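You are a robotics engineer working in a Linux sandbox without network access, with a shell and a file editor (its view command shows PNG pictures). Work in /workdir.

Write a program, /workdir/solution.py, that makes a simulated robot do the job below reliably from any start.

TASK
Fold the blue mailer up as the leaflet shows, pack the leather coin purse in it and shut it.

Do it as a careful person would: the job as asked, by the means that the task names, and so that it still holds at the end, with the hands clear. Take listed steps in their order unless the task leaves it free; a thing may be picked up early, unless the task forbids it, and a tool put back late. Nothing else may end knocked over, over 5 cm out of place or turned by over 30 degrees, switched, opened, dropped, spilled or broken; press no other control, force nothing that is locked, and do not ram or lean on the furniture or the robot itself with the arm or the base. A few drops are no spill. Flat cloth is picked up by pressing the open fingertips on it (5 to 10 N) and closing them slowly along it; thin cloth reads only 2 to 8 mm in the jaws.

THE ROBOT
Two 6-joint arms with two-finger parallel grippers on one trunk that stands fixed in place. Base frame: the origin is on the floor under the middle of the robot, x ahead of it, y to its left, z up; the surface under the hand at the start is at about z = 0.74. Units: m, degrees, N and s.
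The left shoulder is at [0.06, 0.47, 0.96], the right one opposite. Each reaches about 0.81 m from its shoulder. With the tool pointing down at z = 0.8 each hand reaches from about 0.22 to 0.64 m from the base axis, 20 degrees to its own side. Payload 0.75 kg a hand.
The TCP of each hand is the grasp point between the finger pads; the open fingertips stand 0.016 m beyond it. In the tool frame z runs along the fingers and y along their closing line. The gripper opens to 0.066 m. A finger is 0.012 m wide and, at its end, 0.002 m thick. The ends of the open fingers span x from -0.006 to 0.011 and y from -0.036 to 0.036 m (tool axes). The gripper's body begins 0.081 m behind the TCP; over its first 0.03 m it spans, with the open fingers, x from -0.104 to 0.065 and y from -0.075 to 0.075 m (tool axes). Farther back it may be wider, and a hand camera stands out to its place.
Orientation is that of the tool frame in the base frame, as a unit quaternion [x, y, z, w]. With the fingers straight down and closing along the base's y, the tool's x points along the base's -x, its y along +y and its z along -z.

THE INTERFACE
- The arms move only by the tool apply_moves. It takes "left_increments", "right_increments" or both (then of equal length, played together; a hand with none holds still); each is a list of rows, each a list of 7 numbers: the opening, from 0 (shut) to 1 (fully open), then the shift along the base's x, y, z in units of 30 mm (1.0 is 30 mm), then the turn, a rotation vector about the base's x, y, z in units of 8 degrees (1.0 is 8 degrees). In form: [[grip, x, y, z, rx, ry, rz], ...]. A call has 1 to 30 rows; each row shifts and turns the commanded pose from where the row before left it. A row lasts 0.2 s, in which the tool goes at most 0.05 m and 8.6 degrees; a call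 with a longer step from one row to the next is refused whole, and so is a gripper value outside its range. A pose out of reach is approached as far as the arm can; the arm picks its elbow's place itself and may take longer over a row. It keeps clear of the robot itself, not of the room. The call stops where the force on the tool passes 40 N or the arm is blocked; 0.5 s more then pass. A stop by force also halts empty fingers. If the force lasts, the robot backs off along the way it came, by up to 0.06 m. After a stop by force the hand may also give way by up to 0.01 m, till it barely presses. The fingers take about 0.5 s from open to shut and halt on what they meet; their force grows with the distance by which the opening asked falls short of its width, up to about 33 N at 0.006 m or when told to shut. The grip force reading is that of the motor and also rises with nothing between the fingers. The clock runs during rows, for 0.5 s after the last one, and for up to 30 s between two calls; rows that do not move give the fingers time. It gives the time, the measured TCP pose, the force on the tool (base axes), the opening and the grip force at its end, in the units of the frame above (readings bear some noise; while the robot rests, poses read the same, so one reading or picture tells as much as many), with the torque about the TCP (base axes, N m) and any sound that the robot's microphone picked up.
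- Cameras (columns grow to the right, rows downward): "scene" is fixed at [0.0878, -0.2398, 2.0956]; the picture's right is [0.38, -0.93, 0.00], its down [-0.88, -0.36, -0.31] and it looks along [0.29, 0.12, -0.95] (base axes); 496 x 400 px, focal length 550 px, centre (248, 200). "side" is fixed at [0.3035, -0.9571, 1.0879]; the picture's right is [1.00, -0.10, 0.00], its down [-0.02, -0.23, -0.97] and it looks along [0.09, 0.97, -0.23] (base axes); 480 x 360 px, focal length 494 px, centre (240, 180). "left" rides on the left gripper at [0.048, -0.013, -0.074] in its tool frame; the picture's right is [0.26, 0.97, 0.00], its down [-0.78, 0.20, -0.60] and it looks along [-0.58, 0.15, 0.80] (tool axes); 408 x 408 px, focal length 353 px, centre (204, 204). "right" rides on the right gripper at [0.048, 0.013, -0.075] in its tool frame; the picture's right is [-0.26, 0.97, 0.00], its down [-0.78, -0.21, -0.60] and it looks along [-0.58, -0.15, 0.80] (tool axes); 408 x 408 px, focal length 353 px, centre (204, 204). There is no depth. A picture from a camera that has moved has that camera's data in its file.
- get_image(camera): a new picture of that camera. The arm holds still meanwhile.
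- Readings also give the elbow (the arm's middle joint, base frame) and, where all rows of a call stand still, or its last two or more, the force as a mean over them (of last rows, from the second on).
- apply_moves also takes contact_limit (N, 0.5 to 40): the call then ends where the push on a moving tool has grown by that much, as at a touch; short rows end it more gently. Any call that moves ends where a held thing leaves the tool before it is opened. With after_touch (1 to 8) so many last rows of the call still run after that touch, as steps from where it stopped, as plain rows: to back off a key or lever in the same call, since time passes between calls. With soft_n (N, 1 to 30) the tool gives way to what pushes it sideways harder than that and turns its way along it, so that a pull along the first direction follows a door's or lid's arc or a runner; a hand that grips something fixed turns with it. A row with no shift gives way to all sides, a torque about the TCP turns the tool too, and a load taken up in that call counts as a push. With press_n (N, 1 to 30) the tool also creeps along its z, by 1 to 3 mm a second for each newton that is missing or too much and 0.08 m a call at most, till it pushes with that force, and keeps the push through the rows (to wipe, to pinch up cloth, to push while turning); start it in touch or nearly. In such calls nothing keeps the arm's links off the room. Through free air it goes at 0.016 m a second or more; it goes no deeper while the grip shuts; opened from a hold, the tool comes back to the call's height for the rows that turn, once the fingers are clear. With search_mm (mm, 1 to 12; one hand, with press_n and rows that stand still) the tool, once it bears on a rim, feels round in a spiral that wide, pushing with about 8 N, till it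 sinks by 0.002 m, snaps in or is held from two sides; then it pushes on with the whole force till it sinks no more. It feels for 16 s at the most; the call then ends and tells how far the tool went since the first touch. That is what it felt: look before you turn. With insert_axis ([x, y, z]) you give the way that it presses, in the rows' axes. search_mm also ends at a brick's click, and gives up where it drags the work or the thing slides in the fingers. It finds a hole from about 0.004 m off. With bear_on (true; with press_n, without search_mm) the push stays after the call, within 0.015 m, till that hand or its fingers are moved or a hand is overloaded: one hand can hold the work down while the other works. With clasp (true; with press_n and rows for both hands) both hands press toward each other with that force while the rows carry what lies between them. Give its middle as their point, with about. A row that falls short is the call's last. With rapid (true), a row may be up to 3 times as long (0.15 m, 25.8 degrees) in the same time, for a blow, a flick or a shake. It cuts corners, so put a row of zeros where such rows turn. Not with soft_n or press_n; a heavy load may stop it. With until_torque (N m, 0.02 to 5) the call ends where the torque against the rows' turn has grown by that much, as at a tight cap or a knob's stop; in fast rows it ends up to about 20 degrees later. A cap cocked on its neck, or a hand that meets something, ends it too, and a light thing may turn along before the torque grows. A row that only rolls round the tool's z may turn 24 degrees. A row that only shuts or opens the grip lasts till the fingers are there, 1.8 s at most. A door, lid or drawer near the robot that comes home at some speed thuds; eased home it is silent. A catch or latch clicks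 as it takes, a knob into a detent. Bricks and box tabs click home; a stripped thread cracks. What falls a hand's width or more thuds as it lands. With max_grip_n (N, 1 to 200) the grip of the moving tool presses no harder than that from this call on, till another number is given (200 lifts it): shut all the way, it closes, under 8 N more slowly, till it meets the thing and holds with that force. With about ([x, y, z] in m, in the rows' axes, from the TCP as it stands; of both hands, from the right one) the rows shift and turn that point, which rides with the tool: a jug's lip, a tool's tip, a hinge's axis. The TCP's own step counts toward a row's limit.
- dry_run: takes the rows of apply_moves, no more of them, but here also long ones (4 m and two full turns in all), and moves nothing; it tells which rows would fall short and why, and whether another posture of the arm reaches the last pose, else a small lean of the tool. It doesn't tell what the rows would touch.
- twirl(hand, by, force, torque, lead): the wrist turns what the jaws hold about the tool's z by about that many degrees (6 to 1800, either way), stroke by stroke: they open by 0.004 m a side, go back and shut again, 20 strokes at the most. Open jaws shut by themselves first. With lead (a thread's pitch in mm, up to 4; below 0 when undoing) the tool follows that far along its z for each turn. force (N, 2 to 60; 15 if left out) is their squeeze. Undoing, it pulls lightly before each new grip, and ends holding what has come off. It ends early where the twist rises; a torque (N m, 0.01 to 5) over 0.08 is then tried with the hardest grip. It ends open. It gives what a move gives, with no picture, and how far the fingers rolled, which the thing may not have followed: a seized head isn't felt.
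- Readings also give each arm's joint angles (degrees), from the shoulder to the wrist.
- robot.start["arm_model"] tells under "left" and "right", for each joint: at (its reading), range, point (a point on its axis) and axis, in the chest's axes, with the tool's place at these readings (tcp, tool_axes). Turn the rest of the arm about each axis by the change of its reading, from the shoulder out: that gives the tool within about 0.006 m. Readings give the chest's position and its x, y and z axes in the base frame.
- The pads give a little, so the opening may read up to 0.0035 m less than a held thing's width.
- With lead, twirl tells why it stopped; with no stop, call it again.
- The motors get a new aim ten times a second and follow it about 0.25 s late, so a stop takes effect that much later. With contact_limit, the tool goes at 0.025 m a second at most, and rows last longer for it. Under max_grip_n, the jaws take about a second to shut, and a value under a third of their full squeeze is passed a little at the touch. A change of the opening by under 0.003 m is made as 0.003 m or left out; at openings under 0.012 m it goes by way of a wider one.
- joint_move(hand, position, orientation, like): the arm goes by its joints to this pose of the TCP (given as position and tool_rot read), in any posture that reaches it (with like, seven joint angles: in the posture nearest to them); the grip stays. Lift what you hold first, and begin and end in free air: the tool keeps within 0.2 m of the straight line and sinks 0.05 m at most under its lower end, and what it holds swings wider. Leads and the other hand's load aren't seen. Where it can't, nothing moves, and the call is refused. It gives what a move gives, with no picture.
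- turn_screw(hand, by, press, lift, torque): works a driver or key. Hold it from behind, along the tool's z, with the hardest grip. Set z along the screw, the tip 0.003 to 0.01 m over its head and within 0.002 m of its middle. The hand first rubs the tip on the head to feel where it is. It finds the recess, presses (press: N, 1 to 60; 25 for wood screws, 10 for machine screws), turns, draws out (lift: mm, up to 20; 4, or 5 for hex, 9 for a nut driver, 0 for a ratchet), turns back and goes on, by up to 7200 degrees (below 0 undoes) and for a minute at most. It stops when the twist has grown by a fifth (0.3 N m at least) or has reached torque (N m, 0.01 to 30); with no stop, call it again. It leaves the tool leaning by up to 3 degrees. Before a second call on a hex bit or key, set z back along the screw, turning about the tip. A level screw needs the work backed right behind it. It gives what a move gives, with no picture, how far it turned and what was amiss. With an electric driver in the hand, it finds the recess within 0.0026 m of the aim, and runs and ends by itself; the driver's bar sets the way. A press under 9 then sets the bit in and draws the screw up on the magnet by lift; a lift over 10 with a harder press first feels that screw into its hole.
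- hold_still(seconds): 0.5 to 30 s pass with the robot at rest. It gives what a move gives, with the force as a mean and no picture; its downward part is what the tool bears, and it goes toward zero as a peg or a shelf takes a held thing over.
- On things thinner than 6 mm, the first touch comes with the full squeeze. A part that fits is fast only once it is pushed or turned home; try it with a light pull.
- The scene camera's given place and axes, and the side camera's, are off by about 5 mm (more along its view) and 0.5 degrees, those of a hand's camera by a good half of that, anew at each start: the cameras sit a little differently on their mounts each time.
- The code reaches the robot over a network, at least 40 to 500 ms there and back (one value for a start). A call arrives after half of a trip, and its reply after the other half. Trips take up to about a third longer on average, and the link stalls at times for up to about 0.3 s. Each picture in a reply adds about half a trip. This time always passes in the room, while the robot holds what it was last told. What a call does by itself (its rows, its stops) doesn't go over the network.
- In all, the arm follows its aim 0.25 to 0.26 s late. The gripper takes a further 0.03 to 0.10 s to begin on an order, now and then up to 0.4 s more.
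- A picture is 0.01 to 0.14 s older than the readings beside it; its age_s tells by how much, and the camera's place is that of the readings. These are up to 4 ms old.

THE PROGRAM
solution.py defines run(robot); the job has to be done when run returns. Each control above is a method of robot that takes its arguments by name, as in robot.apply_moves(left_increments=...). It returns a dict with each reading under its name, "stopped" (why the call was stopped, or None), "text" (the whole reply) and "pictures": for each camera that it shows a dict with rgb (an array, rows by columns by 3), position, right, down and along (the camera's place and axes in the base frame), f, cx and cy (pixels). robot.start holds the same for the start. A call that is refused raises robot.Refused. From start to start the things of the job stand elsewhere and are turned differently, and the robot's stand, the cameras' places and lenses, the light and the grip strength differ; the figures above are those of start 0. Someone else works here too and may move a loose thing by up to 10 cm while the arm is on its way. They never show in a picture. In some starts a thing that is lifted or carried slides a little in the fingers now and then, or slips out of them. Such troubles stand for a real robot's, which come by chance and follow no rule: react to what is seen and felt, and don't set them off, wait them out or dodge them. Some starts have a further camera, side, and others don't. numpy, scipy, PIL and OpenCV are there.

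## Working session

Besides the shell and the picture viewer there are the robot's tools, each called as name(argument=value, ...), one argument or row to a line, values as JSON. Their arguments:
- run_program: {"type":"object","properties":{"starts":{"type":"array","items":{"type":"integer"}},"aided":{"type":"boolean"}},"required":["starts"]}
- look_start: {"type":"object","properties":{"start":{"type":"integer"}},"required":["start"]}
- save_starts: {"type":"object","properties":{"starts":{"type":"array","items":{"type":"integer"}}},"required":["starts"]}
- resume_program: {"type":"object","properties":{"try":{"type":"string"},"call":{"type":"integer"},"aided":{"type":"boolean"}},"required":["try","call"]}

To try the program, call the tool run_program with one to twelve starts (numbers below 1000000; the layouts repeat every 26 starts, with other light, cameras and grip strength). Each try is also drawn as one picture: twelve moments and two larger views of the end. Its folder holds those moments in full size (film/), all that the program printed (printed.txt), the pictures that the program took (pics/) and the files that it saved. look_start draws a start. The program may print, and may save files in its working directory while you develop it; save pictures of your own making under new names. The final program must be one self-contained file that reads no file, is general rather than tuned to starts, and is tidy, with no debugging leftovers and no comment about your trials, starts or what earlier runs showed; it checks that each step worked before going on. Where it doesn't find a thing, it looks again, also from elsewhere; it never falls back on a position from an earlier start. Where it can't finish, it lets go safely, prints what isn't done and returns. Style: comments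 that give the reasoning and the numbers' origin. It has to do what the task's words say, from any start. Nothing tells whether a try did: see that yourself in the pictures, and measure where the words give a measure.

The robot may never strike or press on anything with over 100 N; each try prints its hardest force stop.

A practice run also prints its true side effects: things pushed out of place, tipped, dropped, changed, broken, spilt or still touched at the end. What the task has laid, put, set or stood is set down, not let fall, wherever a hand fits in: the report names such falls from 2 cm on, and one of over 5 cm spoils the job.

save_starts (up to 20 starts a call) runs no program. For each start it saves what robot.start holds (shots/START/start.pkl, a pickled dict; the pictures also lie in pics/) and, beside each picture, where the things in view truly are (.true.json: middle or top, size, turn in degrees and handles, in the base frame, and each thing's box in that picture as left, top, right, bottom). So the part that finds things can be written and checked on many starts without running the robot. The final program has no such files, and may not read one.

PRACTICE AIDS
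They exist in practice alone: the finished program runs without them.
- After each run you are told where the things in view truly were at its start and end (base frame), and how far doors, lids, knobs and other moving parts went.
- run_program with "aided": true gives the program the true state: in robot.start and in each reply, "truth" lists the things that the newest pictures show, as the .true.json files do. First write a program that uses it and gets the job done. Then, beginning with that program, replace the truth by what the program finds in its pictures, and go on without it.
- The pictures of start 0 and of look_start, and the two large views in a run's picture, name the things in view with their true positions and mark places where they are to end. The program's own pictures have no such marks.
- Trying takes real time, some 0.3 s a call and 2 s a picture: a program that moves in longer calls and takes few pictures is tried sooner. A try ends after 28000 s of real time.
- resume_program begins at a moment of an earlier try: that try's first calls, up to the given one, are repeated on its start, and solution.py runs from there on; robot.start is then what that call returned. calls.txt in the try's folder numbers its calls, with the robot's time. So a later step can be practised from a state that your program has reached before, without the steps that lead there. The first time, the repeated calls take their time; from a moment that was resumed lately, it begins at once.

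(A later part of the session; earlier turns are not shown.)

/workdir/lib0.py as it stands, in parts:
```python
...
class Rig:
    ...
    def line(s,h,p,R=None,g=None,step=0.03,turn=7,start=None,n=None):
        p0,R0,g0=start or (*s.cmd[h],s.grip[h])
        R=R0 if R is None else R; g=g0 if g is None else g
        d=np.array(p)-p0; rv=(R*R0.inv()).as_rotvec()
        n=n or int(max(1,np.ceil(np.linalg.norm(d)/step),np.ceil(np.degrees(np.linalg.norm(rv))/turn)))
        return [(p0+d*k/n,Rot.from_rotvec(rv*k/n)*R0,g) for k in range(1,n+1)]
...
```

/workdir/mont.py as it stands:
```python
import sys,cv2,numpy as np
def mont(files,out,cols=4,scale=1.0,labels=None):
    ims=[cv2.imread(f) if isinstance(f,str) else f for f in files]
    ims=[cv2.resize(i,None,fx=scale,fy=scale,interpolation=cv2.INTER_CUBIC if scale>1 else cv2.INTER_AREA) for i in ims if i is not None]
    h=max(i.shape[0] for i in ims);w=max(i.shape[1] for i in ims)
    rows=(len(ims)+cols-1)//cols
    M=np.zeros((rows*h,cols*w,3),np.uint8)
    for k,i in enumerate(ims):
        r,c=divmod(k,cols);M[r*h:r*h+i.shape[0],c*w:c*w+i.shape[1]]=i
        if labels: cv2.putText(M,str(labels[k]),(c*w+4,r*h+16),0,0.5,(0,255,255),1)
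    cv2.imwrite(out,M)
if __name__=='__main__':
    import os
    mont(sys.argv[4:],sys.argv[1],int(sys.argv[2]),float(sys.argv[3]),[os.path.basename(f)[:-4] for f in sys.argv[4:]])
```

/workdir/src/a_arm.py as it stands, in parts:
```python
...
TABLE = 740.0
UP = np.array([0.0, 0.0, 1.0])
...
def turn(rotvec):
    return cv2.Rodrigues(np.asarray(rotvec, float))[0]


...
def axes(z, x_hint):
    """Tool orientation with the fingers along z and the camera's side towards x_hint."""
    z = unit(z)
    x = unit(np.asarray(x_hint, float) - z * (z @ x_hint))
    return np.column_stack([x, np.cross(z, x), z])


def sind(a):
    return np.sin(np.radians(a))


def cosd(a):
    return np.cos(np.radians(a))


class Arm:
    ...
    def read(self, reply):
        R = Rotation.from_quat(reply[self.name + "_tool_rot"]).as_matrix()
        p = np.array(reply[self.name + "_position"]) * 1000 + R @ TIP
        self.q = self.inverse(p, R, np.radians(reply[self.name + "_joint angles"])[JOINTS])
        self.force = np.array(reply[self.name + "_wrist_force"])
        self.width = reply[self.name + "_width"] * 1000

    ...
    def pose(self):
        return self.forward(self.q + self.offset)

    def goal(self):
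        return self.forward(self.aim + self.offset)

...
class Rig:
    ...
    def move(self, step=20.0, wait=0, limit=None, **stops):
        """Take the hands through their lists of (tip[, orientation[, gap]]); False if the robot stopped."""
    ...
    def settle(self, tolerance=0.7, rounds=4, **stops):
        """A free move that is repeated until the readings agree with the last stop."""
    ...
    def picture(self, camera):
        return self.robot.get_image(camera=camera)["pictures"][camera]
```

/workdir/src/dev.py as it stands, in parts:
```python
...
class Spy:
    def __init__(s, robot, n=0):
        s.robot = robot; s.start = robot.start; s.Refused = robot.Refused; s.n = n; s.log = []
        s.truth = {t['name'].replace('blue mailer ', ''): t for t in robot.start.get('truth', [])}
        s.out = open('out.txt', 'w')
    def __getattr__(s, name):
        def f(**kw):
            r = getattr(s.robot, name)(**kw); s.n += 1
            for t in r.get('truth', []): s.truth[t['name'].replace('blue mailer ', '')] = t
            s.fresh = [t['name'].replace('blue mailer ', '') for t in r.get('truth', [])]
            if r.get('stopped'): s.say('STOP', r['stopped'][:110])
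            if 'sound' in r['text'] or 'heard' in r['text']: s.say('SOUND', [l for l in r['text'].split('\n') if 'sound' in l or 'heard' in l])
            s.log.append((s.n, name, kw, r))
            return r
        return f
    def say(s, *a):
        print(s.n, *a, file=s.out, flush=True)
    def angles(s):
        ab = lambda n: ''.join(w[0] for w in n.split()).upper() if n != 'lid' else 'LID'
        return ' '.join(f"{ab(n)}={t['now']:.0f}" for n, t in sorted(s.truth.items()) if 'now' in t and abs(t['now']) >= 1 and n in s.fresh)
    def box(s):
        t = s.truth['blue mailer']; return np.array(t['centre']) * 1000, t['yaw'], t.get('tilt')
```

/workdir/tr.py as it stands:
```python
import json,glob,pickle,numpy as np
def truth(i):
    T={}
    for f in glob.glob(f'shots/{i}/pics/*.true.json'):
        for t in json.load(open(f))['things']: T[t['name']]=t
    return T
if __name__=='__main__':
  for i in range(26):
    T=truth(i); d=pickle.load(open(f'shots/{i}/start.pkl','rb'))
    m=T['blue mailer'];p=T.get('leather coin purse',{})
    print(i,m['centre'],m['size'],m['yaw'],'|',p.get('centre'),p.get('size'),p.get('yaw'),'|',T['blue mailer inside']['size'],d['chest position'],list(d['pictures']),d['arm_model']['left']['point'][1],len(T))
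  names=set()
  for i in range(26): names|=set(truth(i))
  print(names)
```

```bash
cd /workdir; cat $(ls -d runs/* | tail -1)/out.txt
```

```text
7  r [58.5 25.6  7.1] goal [60. 25.  5.] F [-7.2  8.2 23.3]  [351.  14. 741.] -87.0 0
7 --- 10 4 8 2
14  l [ -44.4 -103.6    2.4] goal [ -50. -106.    1.] F [-4.4 -2.5  3.2]  [351.  14. 741.] -87.0 0
15  l [-48.1 -96.4   3.7] goal [ -46.6 -100.7    2.4] F [-11.6 -11.6   2.7]  [353.  14. 741.] -89.0 0
16  l [-57.  -86.7  12.2] goal [-50.  -97.3  10.5] F [ 6.   1.8 -7.8]  [354.  14. 741.] -89.0 0
17  l [-51.5 -79.4  24.5] goal [-50.  -94.2  18.4] F [-1.1 -1.5 -7.8]  [354.  14. 741.] -89.0 0
18  l [ -54.6 -111.    26.8] goal [ -50. -110.   25.] F [12.3  7.  -6.3]  [354.  14. 741.] -89.0 0
18 --- 10 4 8 6
25  l [ -52.4 -107.4   -0.6] goal [ -50. -106.    1.] F [2.3 2.  9. ]  [354.  14. 741.] -89.0 0
26  l [-51.7 -97.2  -0.1] goal [-48.3 -98.9  -0.6] F [-13.9 -16.3   7.6]  [355.  14. 741.] -90.0 0
27  l [-52.9 -91.6   9.1] goal [ -46.5 -101.     7.6] F [ 7.4  4.2 -6.8]  [358.  14. 741.] -92.0 0
28  l [-53.4 -80.   19.4] goal [-50.  -94.2  15.5] F [-1.  -1.5 -7.8]  [358.  14. 741.] -92.0 0
29  l [ -51.1 -109.5   27.5] goal [ -50. -110.   25.] F [11.4  5.7 -7.5]  [358.  14. 741.] -92.0 0
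29 --- 10 15 8 2
34  l [ -48.1 -105.8   -2.7] goal [ -50. -106.    1.] F [-1.5  0.4  3.7]  [358.  14. 741.] -92.0 0
35  l [-51.1 -93.9  -5.9] goal [-50.  -97.   -2.7] F [-11.2 -11.8   6.2]  [358.  14. 741.] -92.0 0
36  l [-50.7 -94.3   3. ] goal [-48.2 -99.1   5.5] F [  0.8  -6.1 -12.5] FW=11 [360.  14. 741.] -93.0 0
37  l [-49.7 -92.5  12. ] goal [-45.4 -98.8  13.4] F [ -0.9  -5.5 -11.4] FW=22 [363.  15. 741.] -95.0 0
38  l [ -44.8 -104.7   29.6] goal [ -50. -110.   25.] F [10.6  6.9 -8.4] FW=6 [363.  15. 741.] -95.0 0
38 --- 25 4 8 2
45  l [ -53.4 -105.2   -1.1] goal [ -50. -106.    1.] F [ 0.2 -0.6  6.2] FW=6 [363.  15. 741.] -95.0 0
46  l [-55.7 -96.7  -1.3] goal [-51.  -97.1  -1.1] F [-12.2 -17.9  10.8] FW=5 [363.  14. 741.] -95.0 0
47  l [-55.7 -96.1   2. ] goal [-50.  -96.3   7.1] F [-4.1 -9.5 -9.1] FW=10 [363.  14. 741.] -95.0 0
48  l [-56.1 -94.5   8.5] goal [-50.  -94.2  15. ] F [-2.  -8.8 -9.6] FW=17 [363.  14. 741.] -95.0 0
49  l [ -48.8 -111.1   24.5] goal [ -48.  -111.8   25. ] F [ 8.7  9.3 -6.9] FW=6 [364.  14. 741.] -96.0 0
49 --- 25 15 8 2
56  l [ -43.9 -114.6   -0.9] goal [ -50. -106.    1.] F [-0.8  0.4  3.8] FW=6 [363.  14. 741.] -96.0 0
57  l [-50.6 -96.5  -0.6] goal [-50.  -97.   -0.9] F [-6.9 -8.9  5.6] FW=6 [363.  14. 741.] -96.0 0
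58  l [-49.6 -95.7   7.5] goal [-50.  -96.3   7.3] F [ -0.4  -4.4 -10.3] FW=10 [363.  14. 741.] -96.0 0
59  l [-51.1 -89.3  17.8] goal [-50.  -94.2  15.2] F [-1.  -2.  -9.8] FW=8 [363.  14. 741.] -96.0 0
60  l [ -46.2 -112.1   27. ] goal [ -50. -110.   25.] F [ 9.6  5.7 -8.6] FW=8 [363.  14. 741.] -96.0 0
60 --- 25 30 8 2
67  l [ -42.  -112.3   48.7] goal [ -50. -106.    1.] F [-0.5  0.8  2.2] FW=8 [363.  14. 741.] -96.0 0
68  l [-43.3 -93.7 109.3] goal [-50.  -97.   48.7] F [-0.9  0.2 -7.4] FW=8 [363.  14. 741.] -96.0 0
69  l [-49.6 -82.8 123.1] goal [-50.  -96.3  56.9] F [ 0.7  1.1 -8.3] FW=8 [363.  14. 741.] -96.0 0
70  l [-50.5 -82.  130.4] goal [-50.  -94.2  64.8] F [ 0.7  1.2 -8.5] FW=8 [363.  14. 741.] -96.0 0
71  l [ -48.5 -116.2   72.2] goal [ -50. -110.   25.] F [1.6 0.1 4.3] FW=8 [363.  14. 741.] -96.0 0
71 --- 10 4 4 2
78  l [ -49.8 -110.5   20.3] goal [ -50. -106.    1.] F [1.9 2.6 5.9] FW=8 [363.  14. 741.] -96.0 0
79  l [-52.6 -93.4  71.8] goal [-50.  -97.   20.3] F [-1.3 -1.  -7.9] FW=8 [363.  14. 741.] -96.0 0
80  l [-51.4 -91.3  82.6] goal [-50.  -96.3  28.5] F [-0.4 -1.  -9.3] FW=8 [363.  14. 741.] -96.0 0
81  l [-51.1 -90.2  89.6] goal [-50.  -94.2  36.4] F [-1.  -1.9 -8.8] FW=8 [363.  14. 741.] -96.0 0
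82  l [-37.6 -95.2  82.5] goal [ -50. -110.   25.] F [11.6  9.9 -4.8] FW=8 [363.  14. 741.] -96.0 0
82 --- 25 4 4 2
89  l [ -57.8 -106.3    2.2] goal [ -50. -106.    1.] F [2.2 2.4 5.6] FW=8 [363.  14. 741.] -96.0 0
90  l [ -67.4 -116.8    1.6] goal [-50.  -97.    2.2] F [-4.2 -6.7  6.4] FW=6 [363.  14. 741.] -96.0 0
91  l [-45.1 -93.   60.7] goal [-50.  -96.3  10.4] F [-1.2 -3.4 -8.3] FW=6 [363.  14. 741.] -96.0 0
92  l [-46.3 -90.2  68.4] goal [-50.  -94.2  18.3] F [ 0.1 -1.1 -9.7] FW=6 [363.  14. 741.] -96.0 0
93  l [-34.6 -89.3  83.3] goal [ -50. -110.   25.] F [ 9.3  9.9 -5.5] FW=6 [363.  14. 741.] -96.0 0
```

```bash
cd /workdir; python3 -c "
import pickle,numpy as np
np.set_printoptions(suppress=True,linewidth=200,precision=3)
d=pickle.load(open('shots/17/start.pkl','rb'))
print(d.keys())
for h in('left','right'):
  m=d['arm_model'][h]
  for k in m: print(h,k,np.array(m[k]).tolist())
print(d['text'][:1500])
"; tail -30 runs/014_start17/calls.txt | cut -c1-250
```

```text
dict_keys(['stopped', 'text', 'time_s', 'left_position', 'left_tool_rot', 'left_wrist_force', 'left_moment', 'left_width', 'left_grasp_force', 'left_joint angles', 'left_elbow', 'right_position', 'right_tool_rot', 'right_wrist_force', 'right_moment', 'right_width', 'right_grasp_force', 'right_joint angles', 'right_elbow', 'chest position', 'chest axes', 'pictures', 'arm_model'])
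left at [60.52, 17.06, 0.0, 68.17, 0.01, 95.46, 60.43]
left range [[-175.0, 175.0], [-104.0, 70.0], [0.0, 0.0], [2.0, 178.0], [-175.0, 175.0], [-105.0, 126.0], [-175.0, 175.0]]
left point [[0.06, 0.47, -0.048], [0.06, 0.47, 0.0], [0.06, 0.47, 0.0], [0.1313, 0.3438, 0.2693], [0.2294, 0.1703, 0.2859], [0.2784, 0.0835, 0.2942], [0.2778, 0.0846, 0.1895]]
left axis [[0.0, 0.0, -1.0], [0.8706, 0.4921, 0.0], [0.0, 0.0, 0.0], [0.8706, 0.4921, 0.0], [-0.4904, 0.8676, -0.0831], [0.8706, 0.492, -0.0002], [0.0061, -0.0104, 0.9999]]
left slides [False, False, False, False, False, False, False]
left tcp [0.2773, 0.0856, 0.0945]
left tool_axes [[-1.0, 0.0008, 0.0054], [0.0009, 0.9999, 0.0104], [-0.0053, 0.0104, -0.9999]]
right at [34.26, 10.3, 0.0, 90.33, 0.02, 79.95, 34.11]
right range [[-175.0, 175.0], [-104.0, 70.0], [0.0, 0.0], [2.0, 178.0], [-175.0, 175.0], [-105.0, 126.0], [-175.0, 175.0]]
right point [[0.06, -0.47, -0.0481], [0.06, -0.47, 0.0], [0.06, -0.47, 0.0], [0.1528, -0.4068, 0.2845], [0.3152, -0.2962, 0.2476], [0.3965, -0.2408, 0.2291], [0.3956, -0.2414, 0.1244]]
right axis [[0.0, 0.0, 1.0], [-0.5629, 0.8265, 0.0], [0.0, 0.0, 0.0], [-0.5629, 0.8265, 0.0], [0.8123, 0.5533, -0.1845], [-0.5629, 0.8265, 0.0004], [-0.0086, -0.0054, -0.9999]]
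right slides [False, False, False, False, False, False, False]
right tcp [0.3948, -0.2419, 0.0294]
right tool_axes [[-1.0, -0.0018, 0.0078], [-0.0018, 1.0, -0.0054], [-0.0078, -0.0054, -1.0]]
time_s: 0.0
left_position: [0.2774, 0.0857, 1.0545]
left_tool_rot: [0.0, 1.0, 0.005, -0.003]
left_wrist_force: [0.7, 0.4, 0.4]
left_moment: [0.02, -0.01, 0.02]
left_width: 0.0659
left_grasp_force: 0.0
left_joint angles: [60.5, 17.1, 0.0, 68.2, 0.0, 95.5, 60.4]
left_elbow: [0.131, 0.3438, 1.2291]
right_position: [0.3946, -0.2418, 0.9895]
right_tool_rot: [-0.001, 1.0, -0.002, -0.003]
right_wrist_force: [0.2, -0.7, 0.4]
right_moment: [0.0, 0.01, 0.02]
right_width: 0.0659
right_grasp_force: 0.0
right_joint angles: [34.3, 10.3, 0.0, 90.3, 0.0, 79.9, 34.1]
right_elbow: [0.1529, -0.4073, 1.245]
chest position: [-0.0001, -0.0, 0.9599]
chest axes: [[1.0, 0.0, 0.0], [0.0, 1.0, 0.0], [0.0, 0.0, 1.0]]
64 88.4 s apply_moves
65 89.2 s apply_moves
66 90.2 s apply_moves
67 91.0 s apply_moves
68 96.8 s apply_moves
69 98.7 s apply_moves
70 100.5 s apply_moves
71 101.9 s apply_moves
72 104.4 s apply_moves
73 105.4 s apply_moves
74 106.4 s apply_moves
75 107.4 s apply_moves
76 108.5 s apply_moves
77 109.7 s apply_moves
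78 110.5 s apply_moves
79 113.5 s apply_moves
80 115.4 s apply_moves
81 117.2 s apply_moves
82 118.0 s apply_moves
83 119.8 s apply_moves
84 120.8 s apply_moves
85 121.8 s apply_moves
86 122.9 s apply_moves
87 123.9 s apply_moves
88 125.3 s apply_moves
89 126.1 s apply_moves
90 128.0 s apply_moves
91 129.8 s apply_moves
92 131.6 s apply_moves
93 132.4 s apply_moves
```

View /workdir/runs/014_start17/film.png

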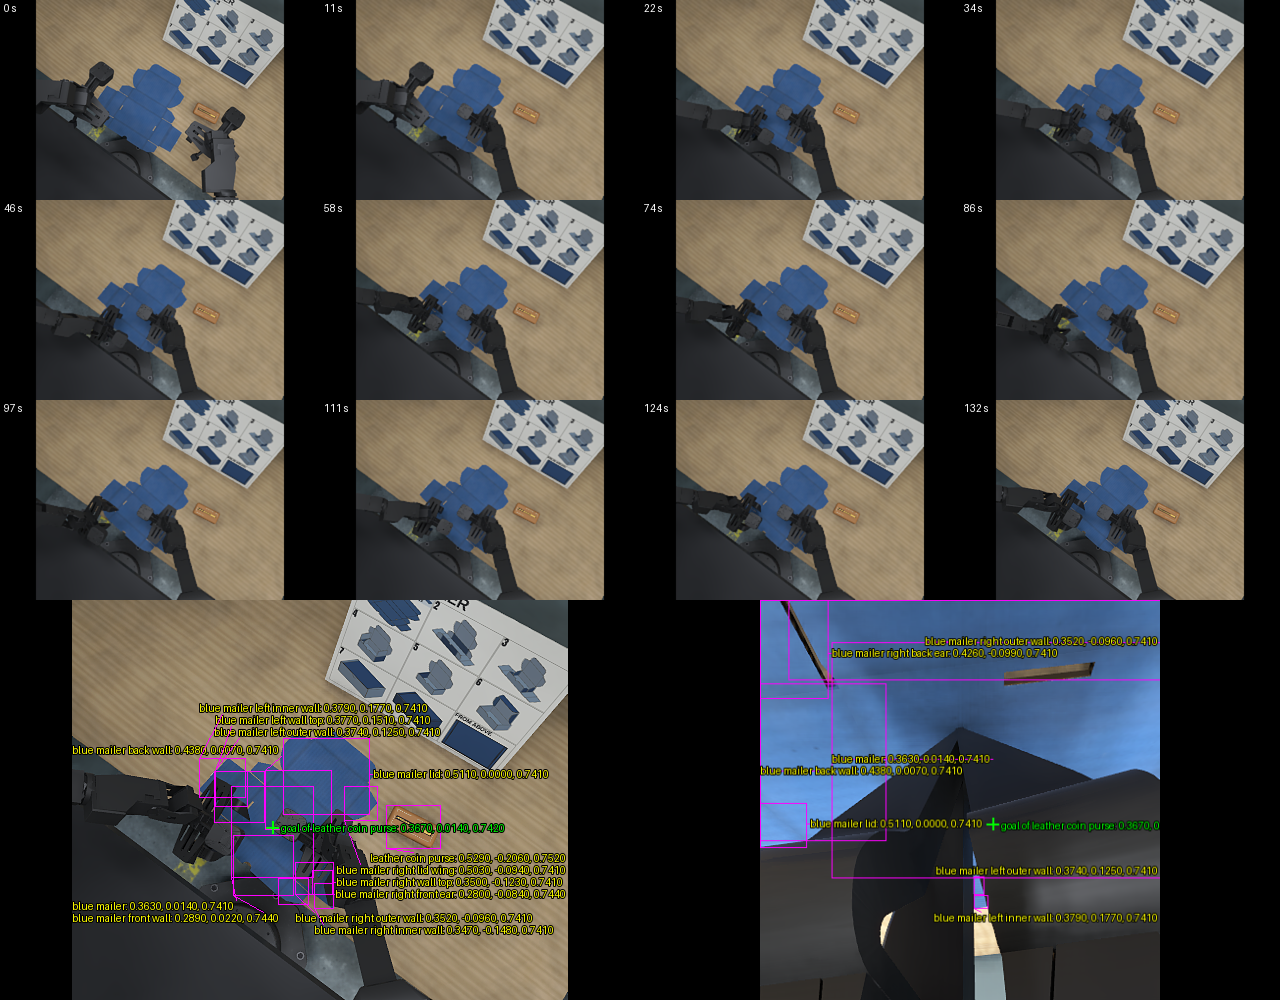

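```bash
cd /workdir; cat > src/dev2.py <<'EOF'
class X:
    """experiment helper"""
    def __init__(s,robot,n=0):
        s.sp=Spy(robot,n);s.g=Rig(s.sp);s.L=s.g.arm['left'];s.R=s.g.arm['right']
        s.L.offset=np.radians([-0.47,0.2,-1.0,0.35,1.4,-1.47])
        s.R.offset=np.radians([0.3,-0.6,0.6,0.11,-2.1,3.84])
        s.frame()
    def frame(s):
        c,yaw,_=s.sp.box();c[2]=TABLE;s.c,s.B=c,turn([0,0,np.radians(yaw)])
    def W(s,*a): return s.c+s.B@np.array(a,float)
    def st(s,h,o=0,tag=''):
        a=s.g.arm[h];p,R=a.pose()
        s.sp.say(tag,h[0],s.B.T@(p-s.c-o),'goal',s.B.T@(a.goal()[0]-s.c-o),'F',s.B.T@a.force,s.sp.angles(),*s.sp.box())
EOF
cat > e8.py <<'EOF'
def run(robot):
    x=X(robot);g,sp,L,Rr,W,B=x.g,x.sp,x.L,x.R,x.W,x.B
    RR=B@axes([-sind(35),0,-cosd(35)],[0,-1,0])
    g.settle(right=[(W(35,30,100),RR,0),(W(35,30,15),)])
    g.move(right=[(W(35,30,5),)],step=3)
    Rr.push=-25*UP;g.move(right=[Rr.goal()]);x.st('right')
    lean,roll,N=30,12,6
    RL=B@turn([np.radians(roll),0,0])@axes([sind(lean),0,-cosd(lean)],[-1,0,0])
    y=RL[:,1]*np.sign(RL[:,1]@B[:,1]);o=y*33-RL[:,0]*-5
    V=lambda *a:(W(*a)+o,)
    u=-25
    g.settle(left=[(W(u,-106,50)+o,RL,66),V(u,-106,10)]);sp.say(g.reply['text'][:300])
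    g.move(left=[V(u,-106,1)],step=3)
    L.push=-4*UP;g.move(left=[L.goal()]);x.st('left',o)
    z0=(L.pose()[0]-o)[2]-TABLE
    L.push=-2*UP+B@[0,N,0];g.move(left=[V(u,-97,z0)],step=2,wait=1);x.st('left',o)
    L.push=B@[0,N,0]
    for ths in((5,10),(15,20),(25,30,35)):
        g.move(left=[V(u,-97+47*(1-cosd(t)),z0+47*sind(t)) for t in ths],step=2);x.st('left',o)
    L.push=0*UP
    g.move(left=[V(u,-110,25)]);x.st('left',o)
    g.move(left=[V(u,-110,z0+3),V(u,-97,z0+3)]);x.st('left',o)
    for v in (-85,-75,-65,-55,-45,-35,-25):
        x.frame()
        g.move(left=[V(u,-92,z0+15),V(u,-85,z0+25),V(u,v,z0+(25 if v<-40 else 18))],step=5,wait=1);x.st('left',o)
        g.move(left=[V(u,-100,25)]);x.st('left',o,'   back')
    g.picture('side');g.picture('scene');g.picture('left')
EOF
cat > go.sh <<'EOF'
cat src/a_arm.py src/dev.py src/dev2.py $1 > solution.py
EOF
cat > o.sh <<'EOF'
cat $(ls -d /workdir/runs/* | tail -1)/out.txt
EOF
sh go.sh e8.py
```

```text
(no output)
```

run_program(
  starts=[17],
  aided=true,
)

```text
start 17: the program ran to its end; ended at 61 s after 33 calls; force stops 0; side effects: pk mailer is still touched; picture: runs/015_start17/film.png
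truly, at the start (base frame, m): blue mailer middle [0.351, 0.014, 0.741], turned -87.0 degrees; leather coin purse middle [0.529, -0.206, 0.752], turned -82.0 degrees; blue mailer inside top [0.355, 0.014, 0.742], turned -87.0 degrees; blue mailer right inner wall middle [0.36, -0.149, 0.741], turned to 0.0 degrees (shut 90.0, open 0.0); blue mailer right wall top middle [0.358, -0.124, 0.741], turned to 0.0 degrees (shut 90.0, open 0.0); blue mailer right outer wall middle [0.357, -0.097, 0.741], turned to -0.0 degrees (shut 90.0, open 0.0); blue mailer right back ear middle [0.43, -0.088, 0.741], turned to 0.0 degrees (shut 90.0, open 0.0); blue mailer right front ear middle [0.283, -0.096, 0.741], turned to -0.0 degrees (shut 90.0, open 0.0); blue mailer left front ear middle [0.272, 0.116, 0.741], turned to -0.0 degrees (shut 90.0, open 0.0); blue mailer right lid wing middle [0.506, -0.072, 0.741], turned to 0.0 degrees (shut 90.0, open 0.0); blue mailer left outer wall middle [0.345, 0.125, 0.741], turned to -0.0 degrees (shut 90.0, open 0.0); blue mailer front wall middle [0.276, 0.01, 0.741], turned to -0.0 degrees (shut 90.0, open 0.0); blue mailer left wall top middle [0.343, 0.151, 0.741], turned to 0.0 degrees (shut 90.0, open 0.0); blue mailer left inner wall middle [0.342, 0.177, 0.741], turned to 0.0 degrees (shut 90.0, open 0.0); blue mailer left back ear middle [0.418, 0.124, 0.741], turned to 0.0 degrees (shut 90.0, open 0.0); blue mailer back wall middle [0.426, 0.018, 0.741], turned to -0.0 degrees (shut 90.0, open 0.0)
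truly, at the end (base frame, m): blue mailer middle [0.351, 0.013, 0.741], turned -87.0 degrees; leather coin purse middle [0.529, -0.206, 0.752], turned -82.0 degrees; blue mailer inside top [0.355, 0.013, 0.742], turned -87.0 degrees; blue mailer back wall middle [0.426, 0.016, 0.741], turned to 0.0 degrees (shut 90.0, open 0.0); blue mailer right back ear middle [0.43, -0.09, 0.741], turned to 0.0 degrees (shut 90.0, open 0.0); blue mailer right outer wall middle [0.357, -0.098, 0.741], turned to 0.0 degrees (shut 90.0, open 0.0); blue mailer front wall middle [0.277, 0.009, 0.746], turned to 11.2 degrees (shut 90.0, open 0.0); blue mailer left front ear middle [0.273, 0.115, 0.746], turned to 0.0 degrees (shut 90.0, open 0.0); blue mailer right wall top middle [0.358, -0.125, 0.741], turned to -0.0 degrees (shut 90.0, open 0.0); blue mailer right inner wall middle [0.359, -0.151, 0.741], turned to -0.0 degrees (shut 90.0, open 0.0); blue mailer right front ear middle [0.283, -0.097, 0.746], turned to 0.0 degrees (shut 90.0, open 0.0); blue mailer lid middle [0.5, 0.02, 0.741], turned to -0.0 degrees (shut 90.0, open 0.0); blue mailer right lid wing middle [0.506, -0.074, 0.741], turned to 0.0 degrees (shut 90.0, open 0.0); blue mailer left outer wall middle [0.346, 0.124, 0.741], turned to 0.0 degrees (shut 90.0, open 0.0); blue mailer left wall top middle [0.345, 0.15, 0.741], turned to -0.0 degrees (shut 90.0, open 0.0); blue mailer left back ear middle [0.42, 0.122, 0.741], turned to 0.0 degrees (shut 90.0, open 0.0)
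truly, parts that move: blue mailer right inner wall turns from 90 (shut) to 0 (open) degrees: 0 at the start, 0 to 0 on the way, -0 at the end; blue mailer right wall top turns from 90 (shut) to 0 (open) degrees: 0 at the start, 0 to 0 on the way, -0 at the end; blue mailer right outer wall turns from 90 (shut) to 0 (open) degrees: -0 at the start, -0 to -0 on the way, 0 at the end; blue mailer right back ear turns from 90 (shut) to 0 (open) degrees: 0 at the start, 0 to 0 on the way, 0 at the end; blue mailer right front ear turns from 90 (shut) to 0 (open) degrees: -0 at the start, -0 to -0 on the way, 0 at the end; blue mailer left front ear turns from 90 (shut) to 0 (open) degrees: -0 at the start, -0 to -0 on the way, 0 at the end; blue mailer right lid wing turns from 90 (shut) to 0 (open) degrees: 0 at the start, 0 to 0 on the way, 0 at the end; blue mailer left outer wall turns from 90 (shut) to 0 (open) degrees: -0 at the start, -0 to -0 on the way, 0 at the end
```

```bash
cd /workdir; sh o.sh
```

```text
7  r [34.6 28.9  6.1] goal [35. 30.  5.] F [-7.1  5.2 24.5]  [351.  14. 741.] -87.0 0
8 time_s: 15.8
left_position: [0.2709, 0.0458, 0.7689]
left_tool_rot: [0.682, 0.68, -0.107, 0.248]
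left_wrist_force: [-5.0, 7.4, 7.3]
left_moment: [0.12, 0.25, -0.18]
left_width: 0.0659
left_grasp_force: 0.1
left_joint angles: [62.2, 30.4, 0.0, 115.7, 50.1, 4.2, -77.1]
left_elbow: [0.1549, 0.2898, 1.1
10  l [ -24.9 -104.5   -0.6] goal [ -25. -106.    1.] F [-3.4 -2.1  3.3]  [351.  14. 741.] -87.0 0
11  l [-26.6 -97.3  -2. ] goal [-25.  -97.   -0.6] F [ -8.4 -13.2   9.3]  [351.  14. 741.] -87.0 0
12  l [-26.3 -96.6   3. ] goal [-25.  -96.3   7.5] F [ 3.  -6.6 -7.7] FW=6 [351.  13. 741.] -87.0 0
13  l [-26.2 -95.1  10.8] goal [-25.  -94.2  15.4] F [ 1.9 -9.6 -9.6] FW=16 [351.  13. 741.] -87.0 0
14  l [-26.1 -89.5  22.9] goal [-25.  -88.5  26.3] F [ -2.6 -10.8  -6.8] FW=32 [351.  13. 741.] -87.0 0
15  l [ -25.1 -113.    24.7] goal [ -25. -110.   25.] F [10.6  5.2 -9.1] FW=11 [352.  13. 741.] -87.0 0
16  l [ -25.1 -113.4   24.5] goal [-25.  -97.    2.4] F [ 3.8  3.  -0.9] FW=11 [352.  13. 741.] -87.0 0
17  l [ -24.1 -100.9   53.7] goal [-25.  -85.   24.4] F [ 0.5 -2.2 -8.5] FW=11 [351.  13. 741.] -87.0 0
18    back l [ -26.5 -118.1   53.4] goal [ -25. -100.   25.] F [11.1  7.1 -6.9] FW=11 [351.  13. 741.] -87.0 0
19  l [-25.4 -92.9  52. ] goal [-25.  -75.   24.4] F [-9.5 -6.9  2.8] FW=11 [351.  13. 741.] -87.0 0
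20    back l [ -26.  -118.3   53.6] goal [ -25. -100.   25.] F [11.1  5.8 -6.1] FW=11 [351.  13. 741.] -87.0 0
21  l [-25.7 -82.7  52.2] goal [-25.  -65.   24.4] F [-7.8 -6.7  4.6] FW=11 [351.  13. 741.] -87.0 0
22    back l [ -26.2 -117.8   52.8] goal [ -25. -100.   25.] F [10.6  5.8 -7.4] FW=11 [351.  13. 741.] -87.0 0
23  l [-26.2 -73.1  52.1] goal [-25.  -55.   24.4] F [-9.7 -7.3  4.9] FW=11 [351.  13. 741.] -87.0 0
24    back l [ -26.4 -117.9   54.3] goal [ -25. -100.   25.] F [12.   5.7 -6.8] FW=11 [351.  13. 741.] -87.0 0
25  l [-26.  -62.1  51.6] goal [-25.  -45.   24.4] F [-8.8 -7.4  5.2] FW=11 [351.  13. 741.] -87.0 0
26    back l [ -26.4 -116.2   53. ] goal [ -25. -100.   25.] F [11.2  5.5 -6.7] FW=11 [351.  13. 741.] -87.0 0
27  l [-25.5 -52.8  45.3] goal [-25.  -35.   17.4] F [-8.7 -8.6  4.5] FW=11 [351.  13. 741.] -87.0 0
28    back l [ -24.8 -118.3   52.2] goal [ -25. -100.   25.] F [10.5  5.7 -7.5] FW=11 [351.  13. 741.] -87.0 0
29  l [-25.1 -43.4  44.1] goal [-25.  -25.   17.4] F [-8.5 -7.3  4.5] FW=11 [351.  13. 741.] -87.0 0
30    back l [ -27.2 -117.1   54.2] goal [ -25. -100.   25.] F [10.9  6.3 -6.7] FW=11 [351.  13. 741.] -87.0 0
```

```bash
cd /workdir; python3 -c "
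from tr import *
for i in range(26):
    T=truth(i);m=T['blue mailer'];p=T.get('leather coin purse',{});l=T.get('mailer leaflet',{});d=pickle.load(open(f'shots/{i}/start.pkl','rb'))
    c=np.array(m['centre'][:2]);y=np.radians(m['yaw']);B=np.array([[np.cos(y),-np.sin(y)],[np.sin(y),np.cos(y)]])
    f=lambda t:(np.round(np.array(t['centre'][:2])*1000).astype(int).tolist(),t['yaw']) if t else None
    print(i,f(m),'purse',f(p),'leaf',f(l),'side' in d['pictures'],d['chest position'][2],d['arm_model']['left']['point'][1][:2])
"
```

```text
0 ([323, -42], -115.0) purse ([514, -305], 37.0) leaf None True 0.9602 [0.06, 0.47]
1 ([356, 167], -78.0) purse ([426, -78], -35.0) leaf None True 0.9599 [0.06, 0.47]
2 ([253, 78], -114.0) purse ([406, -181], -93.0) leaf None True 0.96 [0.06, 0.47]
3 ([441, 150], -82.0) purse ([605, -85], -3.0) leaf None True 0.96 [0.06, 0.47]
4 ([264, 137], -106.0) purse ([351, -83], 165.0) leaf None True 0.9599 [0.06, 0.47]
5 ([280, -20], -99.0) purse ([401, -249], 108.0) leaf None True 0.96 [0.06, 0.47]
6 ([267, 173], -74.0) purse ([417, -61], 106.0) leaf None True 0.9601 [0.06, 0.47]
7 ([302, 35], -106.0) purse ([328, -228], -138.0) leaf None True 0.9602 [0.06, 0.47]
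8 ([266, 67], -118.0) purse ([379, -189], 18.0) leaf ([638, -1], -79.0) True 0.96 [0.06, 0.47]
9 ([394, 106], -79.0) purse ([502, -195], -26.0) leaf None True 0.9601 [0.06, 0.47]
10 ([329, 111], -99.0) purse ([419, -232], 66.0) leaf None True 0.9601 [0.06, 0.47]
11 ([384, 115], -116.0) purse ([515, -164], 33.0) leaf None True 0.9599 [0.06, 0.47]
12 ([422, 101], -62.0) purse ([433, -148], -172.0) leaf None True 0.96 [0.06, 0.47]
13 ([418, 100], -73.0) purse ([492, -118], 21.0) leaf None True 0.96 [0.06, 0.47]
14 ([391, 170], -100.0) purse ([518, -207], 94.0) leaf None True 0.96 [0.06, 0.47]
15 ([320, -20], -35.0) purse ([449, -276], 31.0) leaf None True 0.9601 [0.06, 0.47]
16 ([262, 115], -86.0) purse ([414, -101], -91.0) leaf None True 0.96 [0.06, 0.47]
17 ([351, 14], -87.0) purse ([529, -206], -82.0) leaf None True 0.9599 [0.06, 0.47]
18 ([368, 188], -119.0) purse ([510, -87], -119.0) leaf None True 0.9601 [0.06, 0.47]
19 ([339, 137], -112.0) purse ([385, -120], 37.0) leaf None True 0.96 [0.06, 0.47]
20 ([383, 64], -94.0) purse ([456, -198], 50.0) leaf None True 0.96 [0.06, 0.47]
21 ([407, 65], -110.0) purse ([430, -260], -58.0) leaf None True 0.9601 [0.06, 0.47]
22 ([364, 147], -110.0) purse ([520, -135], 56.0) leaf None True 0.9599 [0.06, 0.47]
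23 ([348, 63], -48.0) purse ([449, -341], 106.0) leaf None True 0.9601 [0.06, 0.47]
24 ([294, 42], -118.0) purse ([389, -223], 115.0) leaf None True 0.96 [0.06, 0.47]
25 ([414, 159], -134.0) purse ([464, -171], 128.0) leaf None True 0.96 [0.06, 0.47]
```

```bash
cd /workdir; cat > top.py <<'EOF'
import pickle,numpy as np,cv2
from mont import mont
def top(pic,s=0.36,z=0.74):
    y,x=np.meshgrid(np.arange(450,-450,-1/s),np.arange(850,50,-1/s))
    X=np.stack([x/1000,y/1000,x*0+z],-1)-pic['position'];d=X@pic['along']
    im=cv2.remap(pic['rgb'][...,::-1].copy(),(pic['cx']+pic['f']*(X@pic['right'])/d-.5).astype('f4'),(pic['cy']+pic['f']*(X@pic['down'])/d-.5).astype('f4'),cv2.INTER_LINEAR)
    for xx in(200,400,600): cv2.line(im,(0,int((850-xx)*s)),(10,int((850-xx)*s)),(0,0,255),1);cv2.drawMarker(im,(int(450*s),int((850-xx)*s)),(0,0,255),0,6)
    return im
if __name__=='__main__':
    mont([top(pickle.load(open(f'shots/{i}/start.pkl','rb'))['pictures']['scene'],0.3) for i in range(26)],'v/a.png',6,1,list(map(str,range(26))))
EOF
python3 top.py
```

```text
(no output)
```

View /workdir/v/a.png

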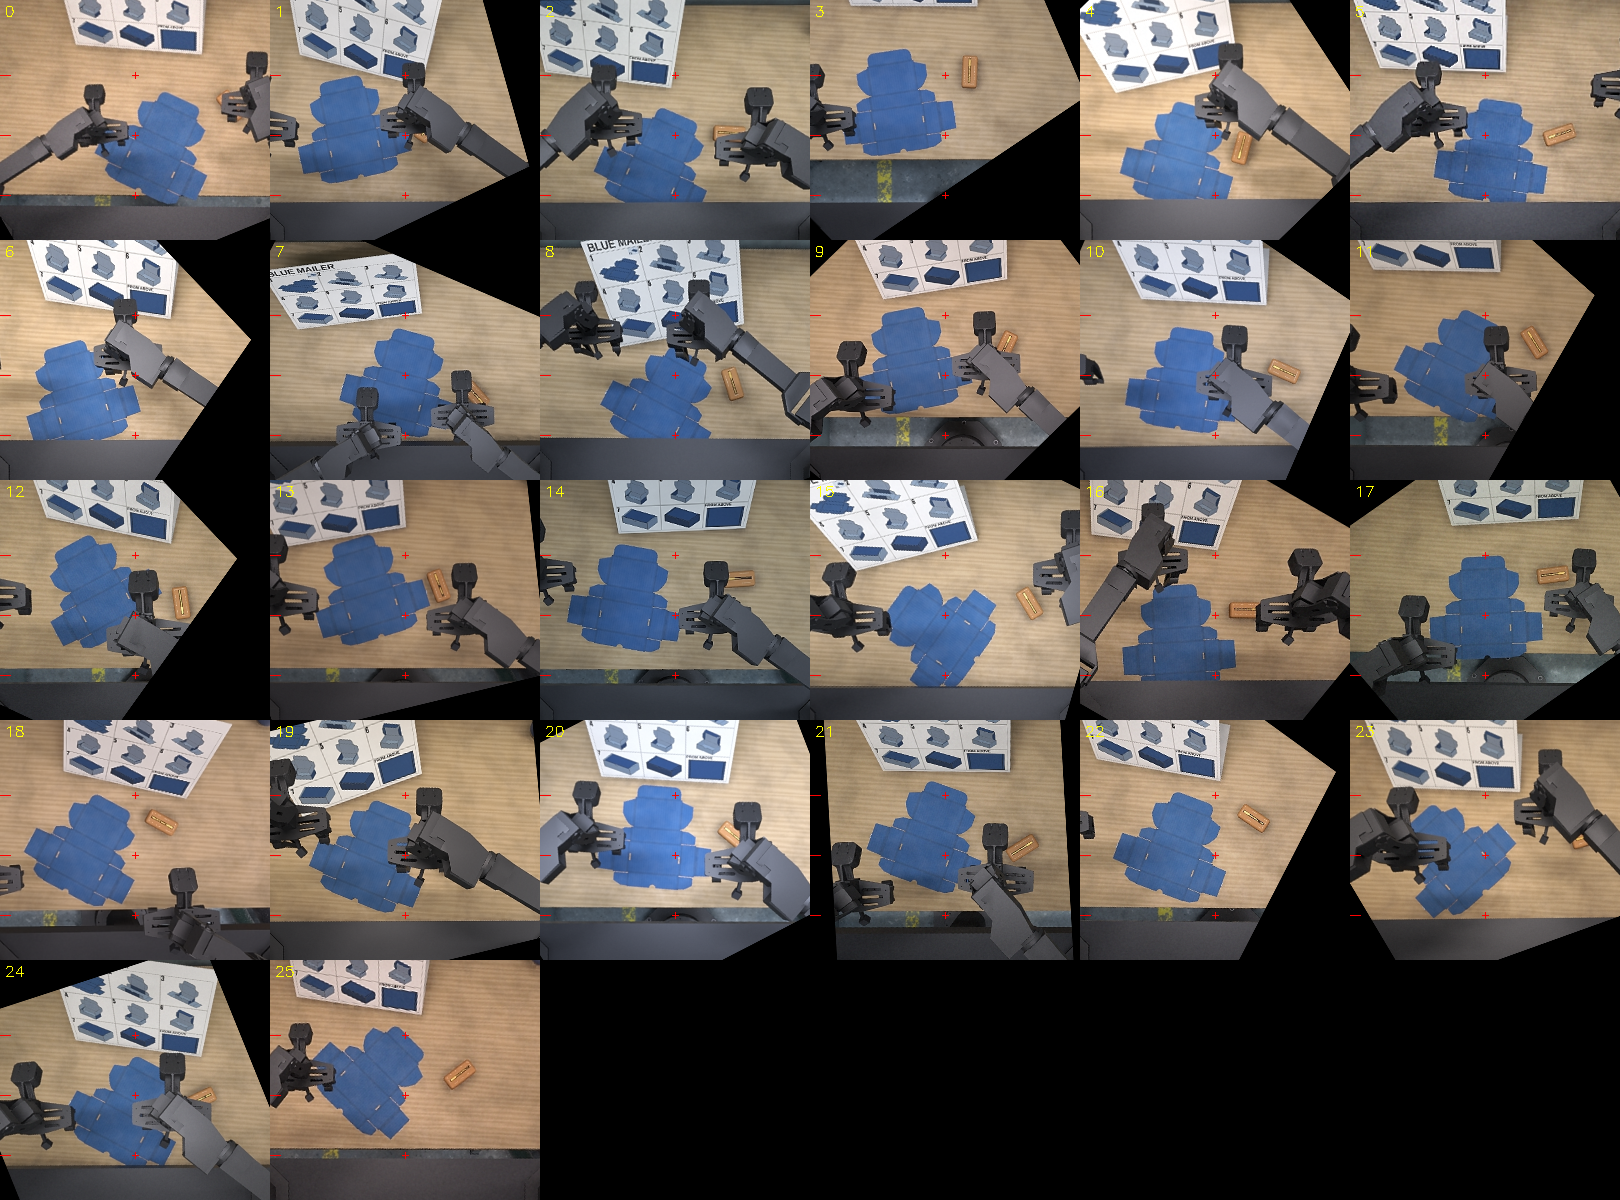

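```bash
cd /workdir; python3 - <<'EOF'
s=open('src/dev.py').read()
s=s.replace("            s.log.append(","            if name!='get_image':\n                ex=[l for l in r['text'].split('\\n') if l and not l.startswith(('left_','right_','time_s','chest'))]\n                if ex and ex!=s.ex: s.say('TEXT',str(ex)[:400])\n                s.ex=ex\n            s.log.append(")
s=s.replace("s.log = []","s.log = []; s.ex = None")
s=s.replace("            if 'sound' in r['text'] or 'heard' in r['text']: s.say('SOUND', [l for l in r['text'].split('\\n') if 'sound' in l or 'heard' in l])\n","")
open('src/dev.py','w').write(s)
EOF
cat > e8.py <<'EOF'
def run(robot):
    x=X(robot);g,sp,L,Rr,W,B=x.g,x.sp,x.L,x.R,x.W,x.B
    RR=B@axes([-sind(25),0,-cosd(25)],[0,-1,0])
    g.settle(right=[(W(0,50,100),RR,0),(W(0,50,15),)])
    g.move(right=[(W(0,50,5),)],step=3)
    Rr.push=-6*UP;g.move(right=[Rr.goal()]);x.st('right')
    g.move(right=[(W(0,95,5),)],step=5);x.st('right');x.frame();B=x.B
    Rr.push=0*UP
    RR=B@axes([-sind(30),0,-cosd(30)],[0,-1,0])
    g.settle(right=[(W(0,50,30),),(W(35,30,15),RR)])
    g.move(right=[(W(35,30,5),)],step=3)
    Rr.push=-25*UP;g.move(right=[Rr.goal()]);x.st('right')
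    lean,roll,N=15,12,6
    RL=B@turn([np.radians(roll),0,0])@axes([sind(lean),0,-cosd(lean)],[-1,0,0])
    y=RL[:,1]*np.sign(RL[:,1]@B[:,1]);o=y*33-RL[:,0]*5
    V=lambda *a:(W(*a)+o,)
    u=-45
    g.settle(left=[(W(u,-106,50)+o,RL,66),V(u,-106,10)]);sp.say(np.degrees(L.q),np.degrees(Rr.q))
    g.move(left=[V(u,-106,1)],step=3)
    L.push=-4*UP;g.move(left=[L.goal()]);x.st('left',o)
    z0=(L.pose()[0]-o)[2]-TABLE
    L.push=-2*UP+B@[0,N,0];g.move(left=[V(u,-97,z0)],step=2,wait=1);x.st('left',o)
    L.push=B@[0,N,0]
    for ths in((5,10),(15,20),(25,30,35)):
        g.move(left=[V(u,-97+47*(1-cosd(t)),z0+47*sind(t)) for t in ths],step=2);x.st('left',o)
    L.push=0*UP
    g.move(left=[V(u,-110,25)]);x.st('left',o)
    g.move(left=[V(u,-110,z0+3),V(u,-97,z0+3)]);x.st('left',o)
    for v in (-85,-75,-65,-55,-45,-35,-25):
        x.frame()
        g.move(left=[V(u,-92,z0+15),V(u,-85,z0+25),V(u,v,z0+(25 if v<-40 else 18))],step=5,wait=1);x.st('left',o)
        g.move(left=[V(u,-100,25)]);x.st('left',o,'   back')
    g.picture('side');g.picture('scene');g.picture('left')
EOF
sh go.sh e8.py
```

```text
(no output)
```

run_program(
  starts=[17],
  aided=true,
)

```text
start 17: the program ran to its end; ended at 72 s after 42 calls; force stops 0; side effects: pk mailer is still touched; picture: runs/016_start17/film.png
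truly, at the start (base frame, m): blue mailer middle [0.351, 0.014, 0.741], turned -87.0 degrees; leather coin purse middle [0.529, -0.206, 0.752], turned -82.0 degrees; blue mailer inside top [0.355, 0.014, 0.742], turned -87.0 degrees; blue mailer right inner wall middle [0.36, -0.149, 0.741], turned to 0.0 degrees (shut 90.0, open 0.0); blue mailer right wall top middle [0.358, -0.124, 0.741], turned to 0.0 degrees (shut 90.0, open 0.0); blue mailer right outer wall middle [0.357, -0.097, 0.741], turned to -0.0 degrees (shut 90.0, open 0.0); blue mailer right back ear middle [0.43, -0.088, 0.741], turned to 0.0 degrees (shut 90.0, open 0.0); blue mailer right front ear middle [0.283, -0.096, 0.741], turned to -0.0 degrees (shut 90.0, open 0.0); blue mailer left front ear middle [0.272, 0.116, 0.741], turned to -0.0 degrees (shut 90.0, open 0.0); blue mailer right lid wing middle [0.506, -0.072, 0.741], turned to 0.0 degrees (shut 90.0, open 0.0); blue mailer left outer wall middle [0.345, 0.125, 0.741], turned to -0.0 degrees (shut 90.0, open 0.0); blue mailer front wall middle [0.276, 0.01, 0.741], turned to -0.0 degrees (shut 90.0, open 0.0); blue mailer left wall top middle [0.343, 0.151, 0.741], turned to 0.0 degrees (shut 90.0, open 0.0); blue mailer left inner wall middle [0.342, 0.177, 0.741], turned to 0.0 degrees (shut 90.0, open 0.0); blue mailer left back ear middle [0.418, 0.124, 0.741], turned to 0.0 degrees (shut 90.0, open 0.0); blue mailer back wall middle [0.426, 0.018, 0.741], turned to -0.0 degrees (shut 90.0, open 0.0)
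truly, at the end (base frame, m): blue mailer middle [0.383, 0.019, 0.741], turned -88.0 degrees; leather coin purse middle [0.529, -0.206, 0.752], turned -82.0 degrees; blue mailer inside top [0.387, 0.02, 0.742], turned -88.0 degrees; blue mailer front wall middle [0.308, 0.016, 0.741], turned to 0.0 degrees (shut 90.0, open 0.0); blue mailer back wall middle [0.458, 0.023, 0.741], turned to 0.0 degrees (shut 90.0, open 0.0); blue mailer right outer wall middle [0.388, -0.091, 0.741], turned to 0.0 degrees (shut 90.0, open 0.0); blue mailer right back ear middle [0.461, -0.084, 0.741], turned to 0.0 degrees (shut 90.0, open 0.0); blue mailer left front ear middle [0.305, 0.122, 0.741], turned to 0.0 degrees (shut 90.0, open 0.0); blue mailer right wall top middle [0.389, -0.118, 0.741], turned to -0.0 degrees (shut 90.0, open 0.0); blue mailer left outer wall middle [0.379, 0.13, 0.741], turned to 0.0 degrees (shut 90.0, open 0.0); blue mailer right inner wall middle [0.39, -0.144, 0.741], turned to -0.0 degrees (shut 90.0, open 0.0); blue mailer right front ear middle [0.314, -0.09, 0.741], turned to 0.0 degrees (shut 90.0, open 0.0); blue mailer lid middle [0.532, 0.026, 0.741], turned to -0.0 degrees (shut 90.0, open 0.0); blue mailer left wall top middle [0.377, 0.157, 0.741], turned to -0.0 degrees (shut 90.0, open 0.0); blue mailer right lid wing middle [0.537, -0.069, 0.741], turned to 0.0 degrees (shut 90.0, open 0.0); blue mailer left inner wall middle [0.376, 0.183, 0.741], turned to -0.0 degrees (shut 90.0, open 0.0)
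truly, parts that move: blue mailer right inner wall turns from 90 (shut) to 0 (open) degrees: 0 at the start, 0 to 0 on the way, -0 at the end; blue mailer right wall top turns from 90 (shut) to 0 (open) degrees: 0 at the start, 0 to 0 on the way, -0 at the end; blue mailer right outer wall turns from 90 (shut) to 0 (open) degrees: -0 at the start, -0 to -0 on the way, 0 at the end; blue mailer right back ear turns from 90 (shut) to 0 (open) degrees: 0 at the start, 0 to 0 on the way, 0 at the end; blue mailer right front ear turns from 90 (shut) to 0 (open) degrees: -0 at the start, -0 to -0 on the way, 0 at the end; blue mailer left front ear turns from 90 (shut) to 0 (open) degrees: -0 at the start, -0 to -0 on the way, 0 at the end; blue mailer right lid wing turns from 90 (shut) to 0 (open) degrees: 0 at the start, 0 to 0 on the way, 0 at the end; blue mailer left outer wall turns from 90 (shut) to 0 (open) degrees: -0 at the start, -0 to -0 on the way, 0 at the end
```

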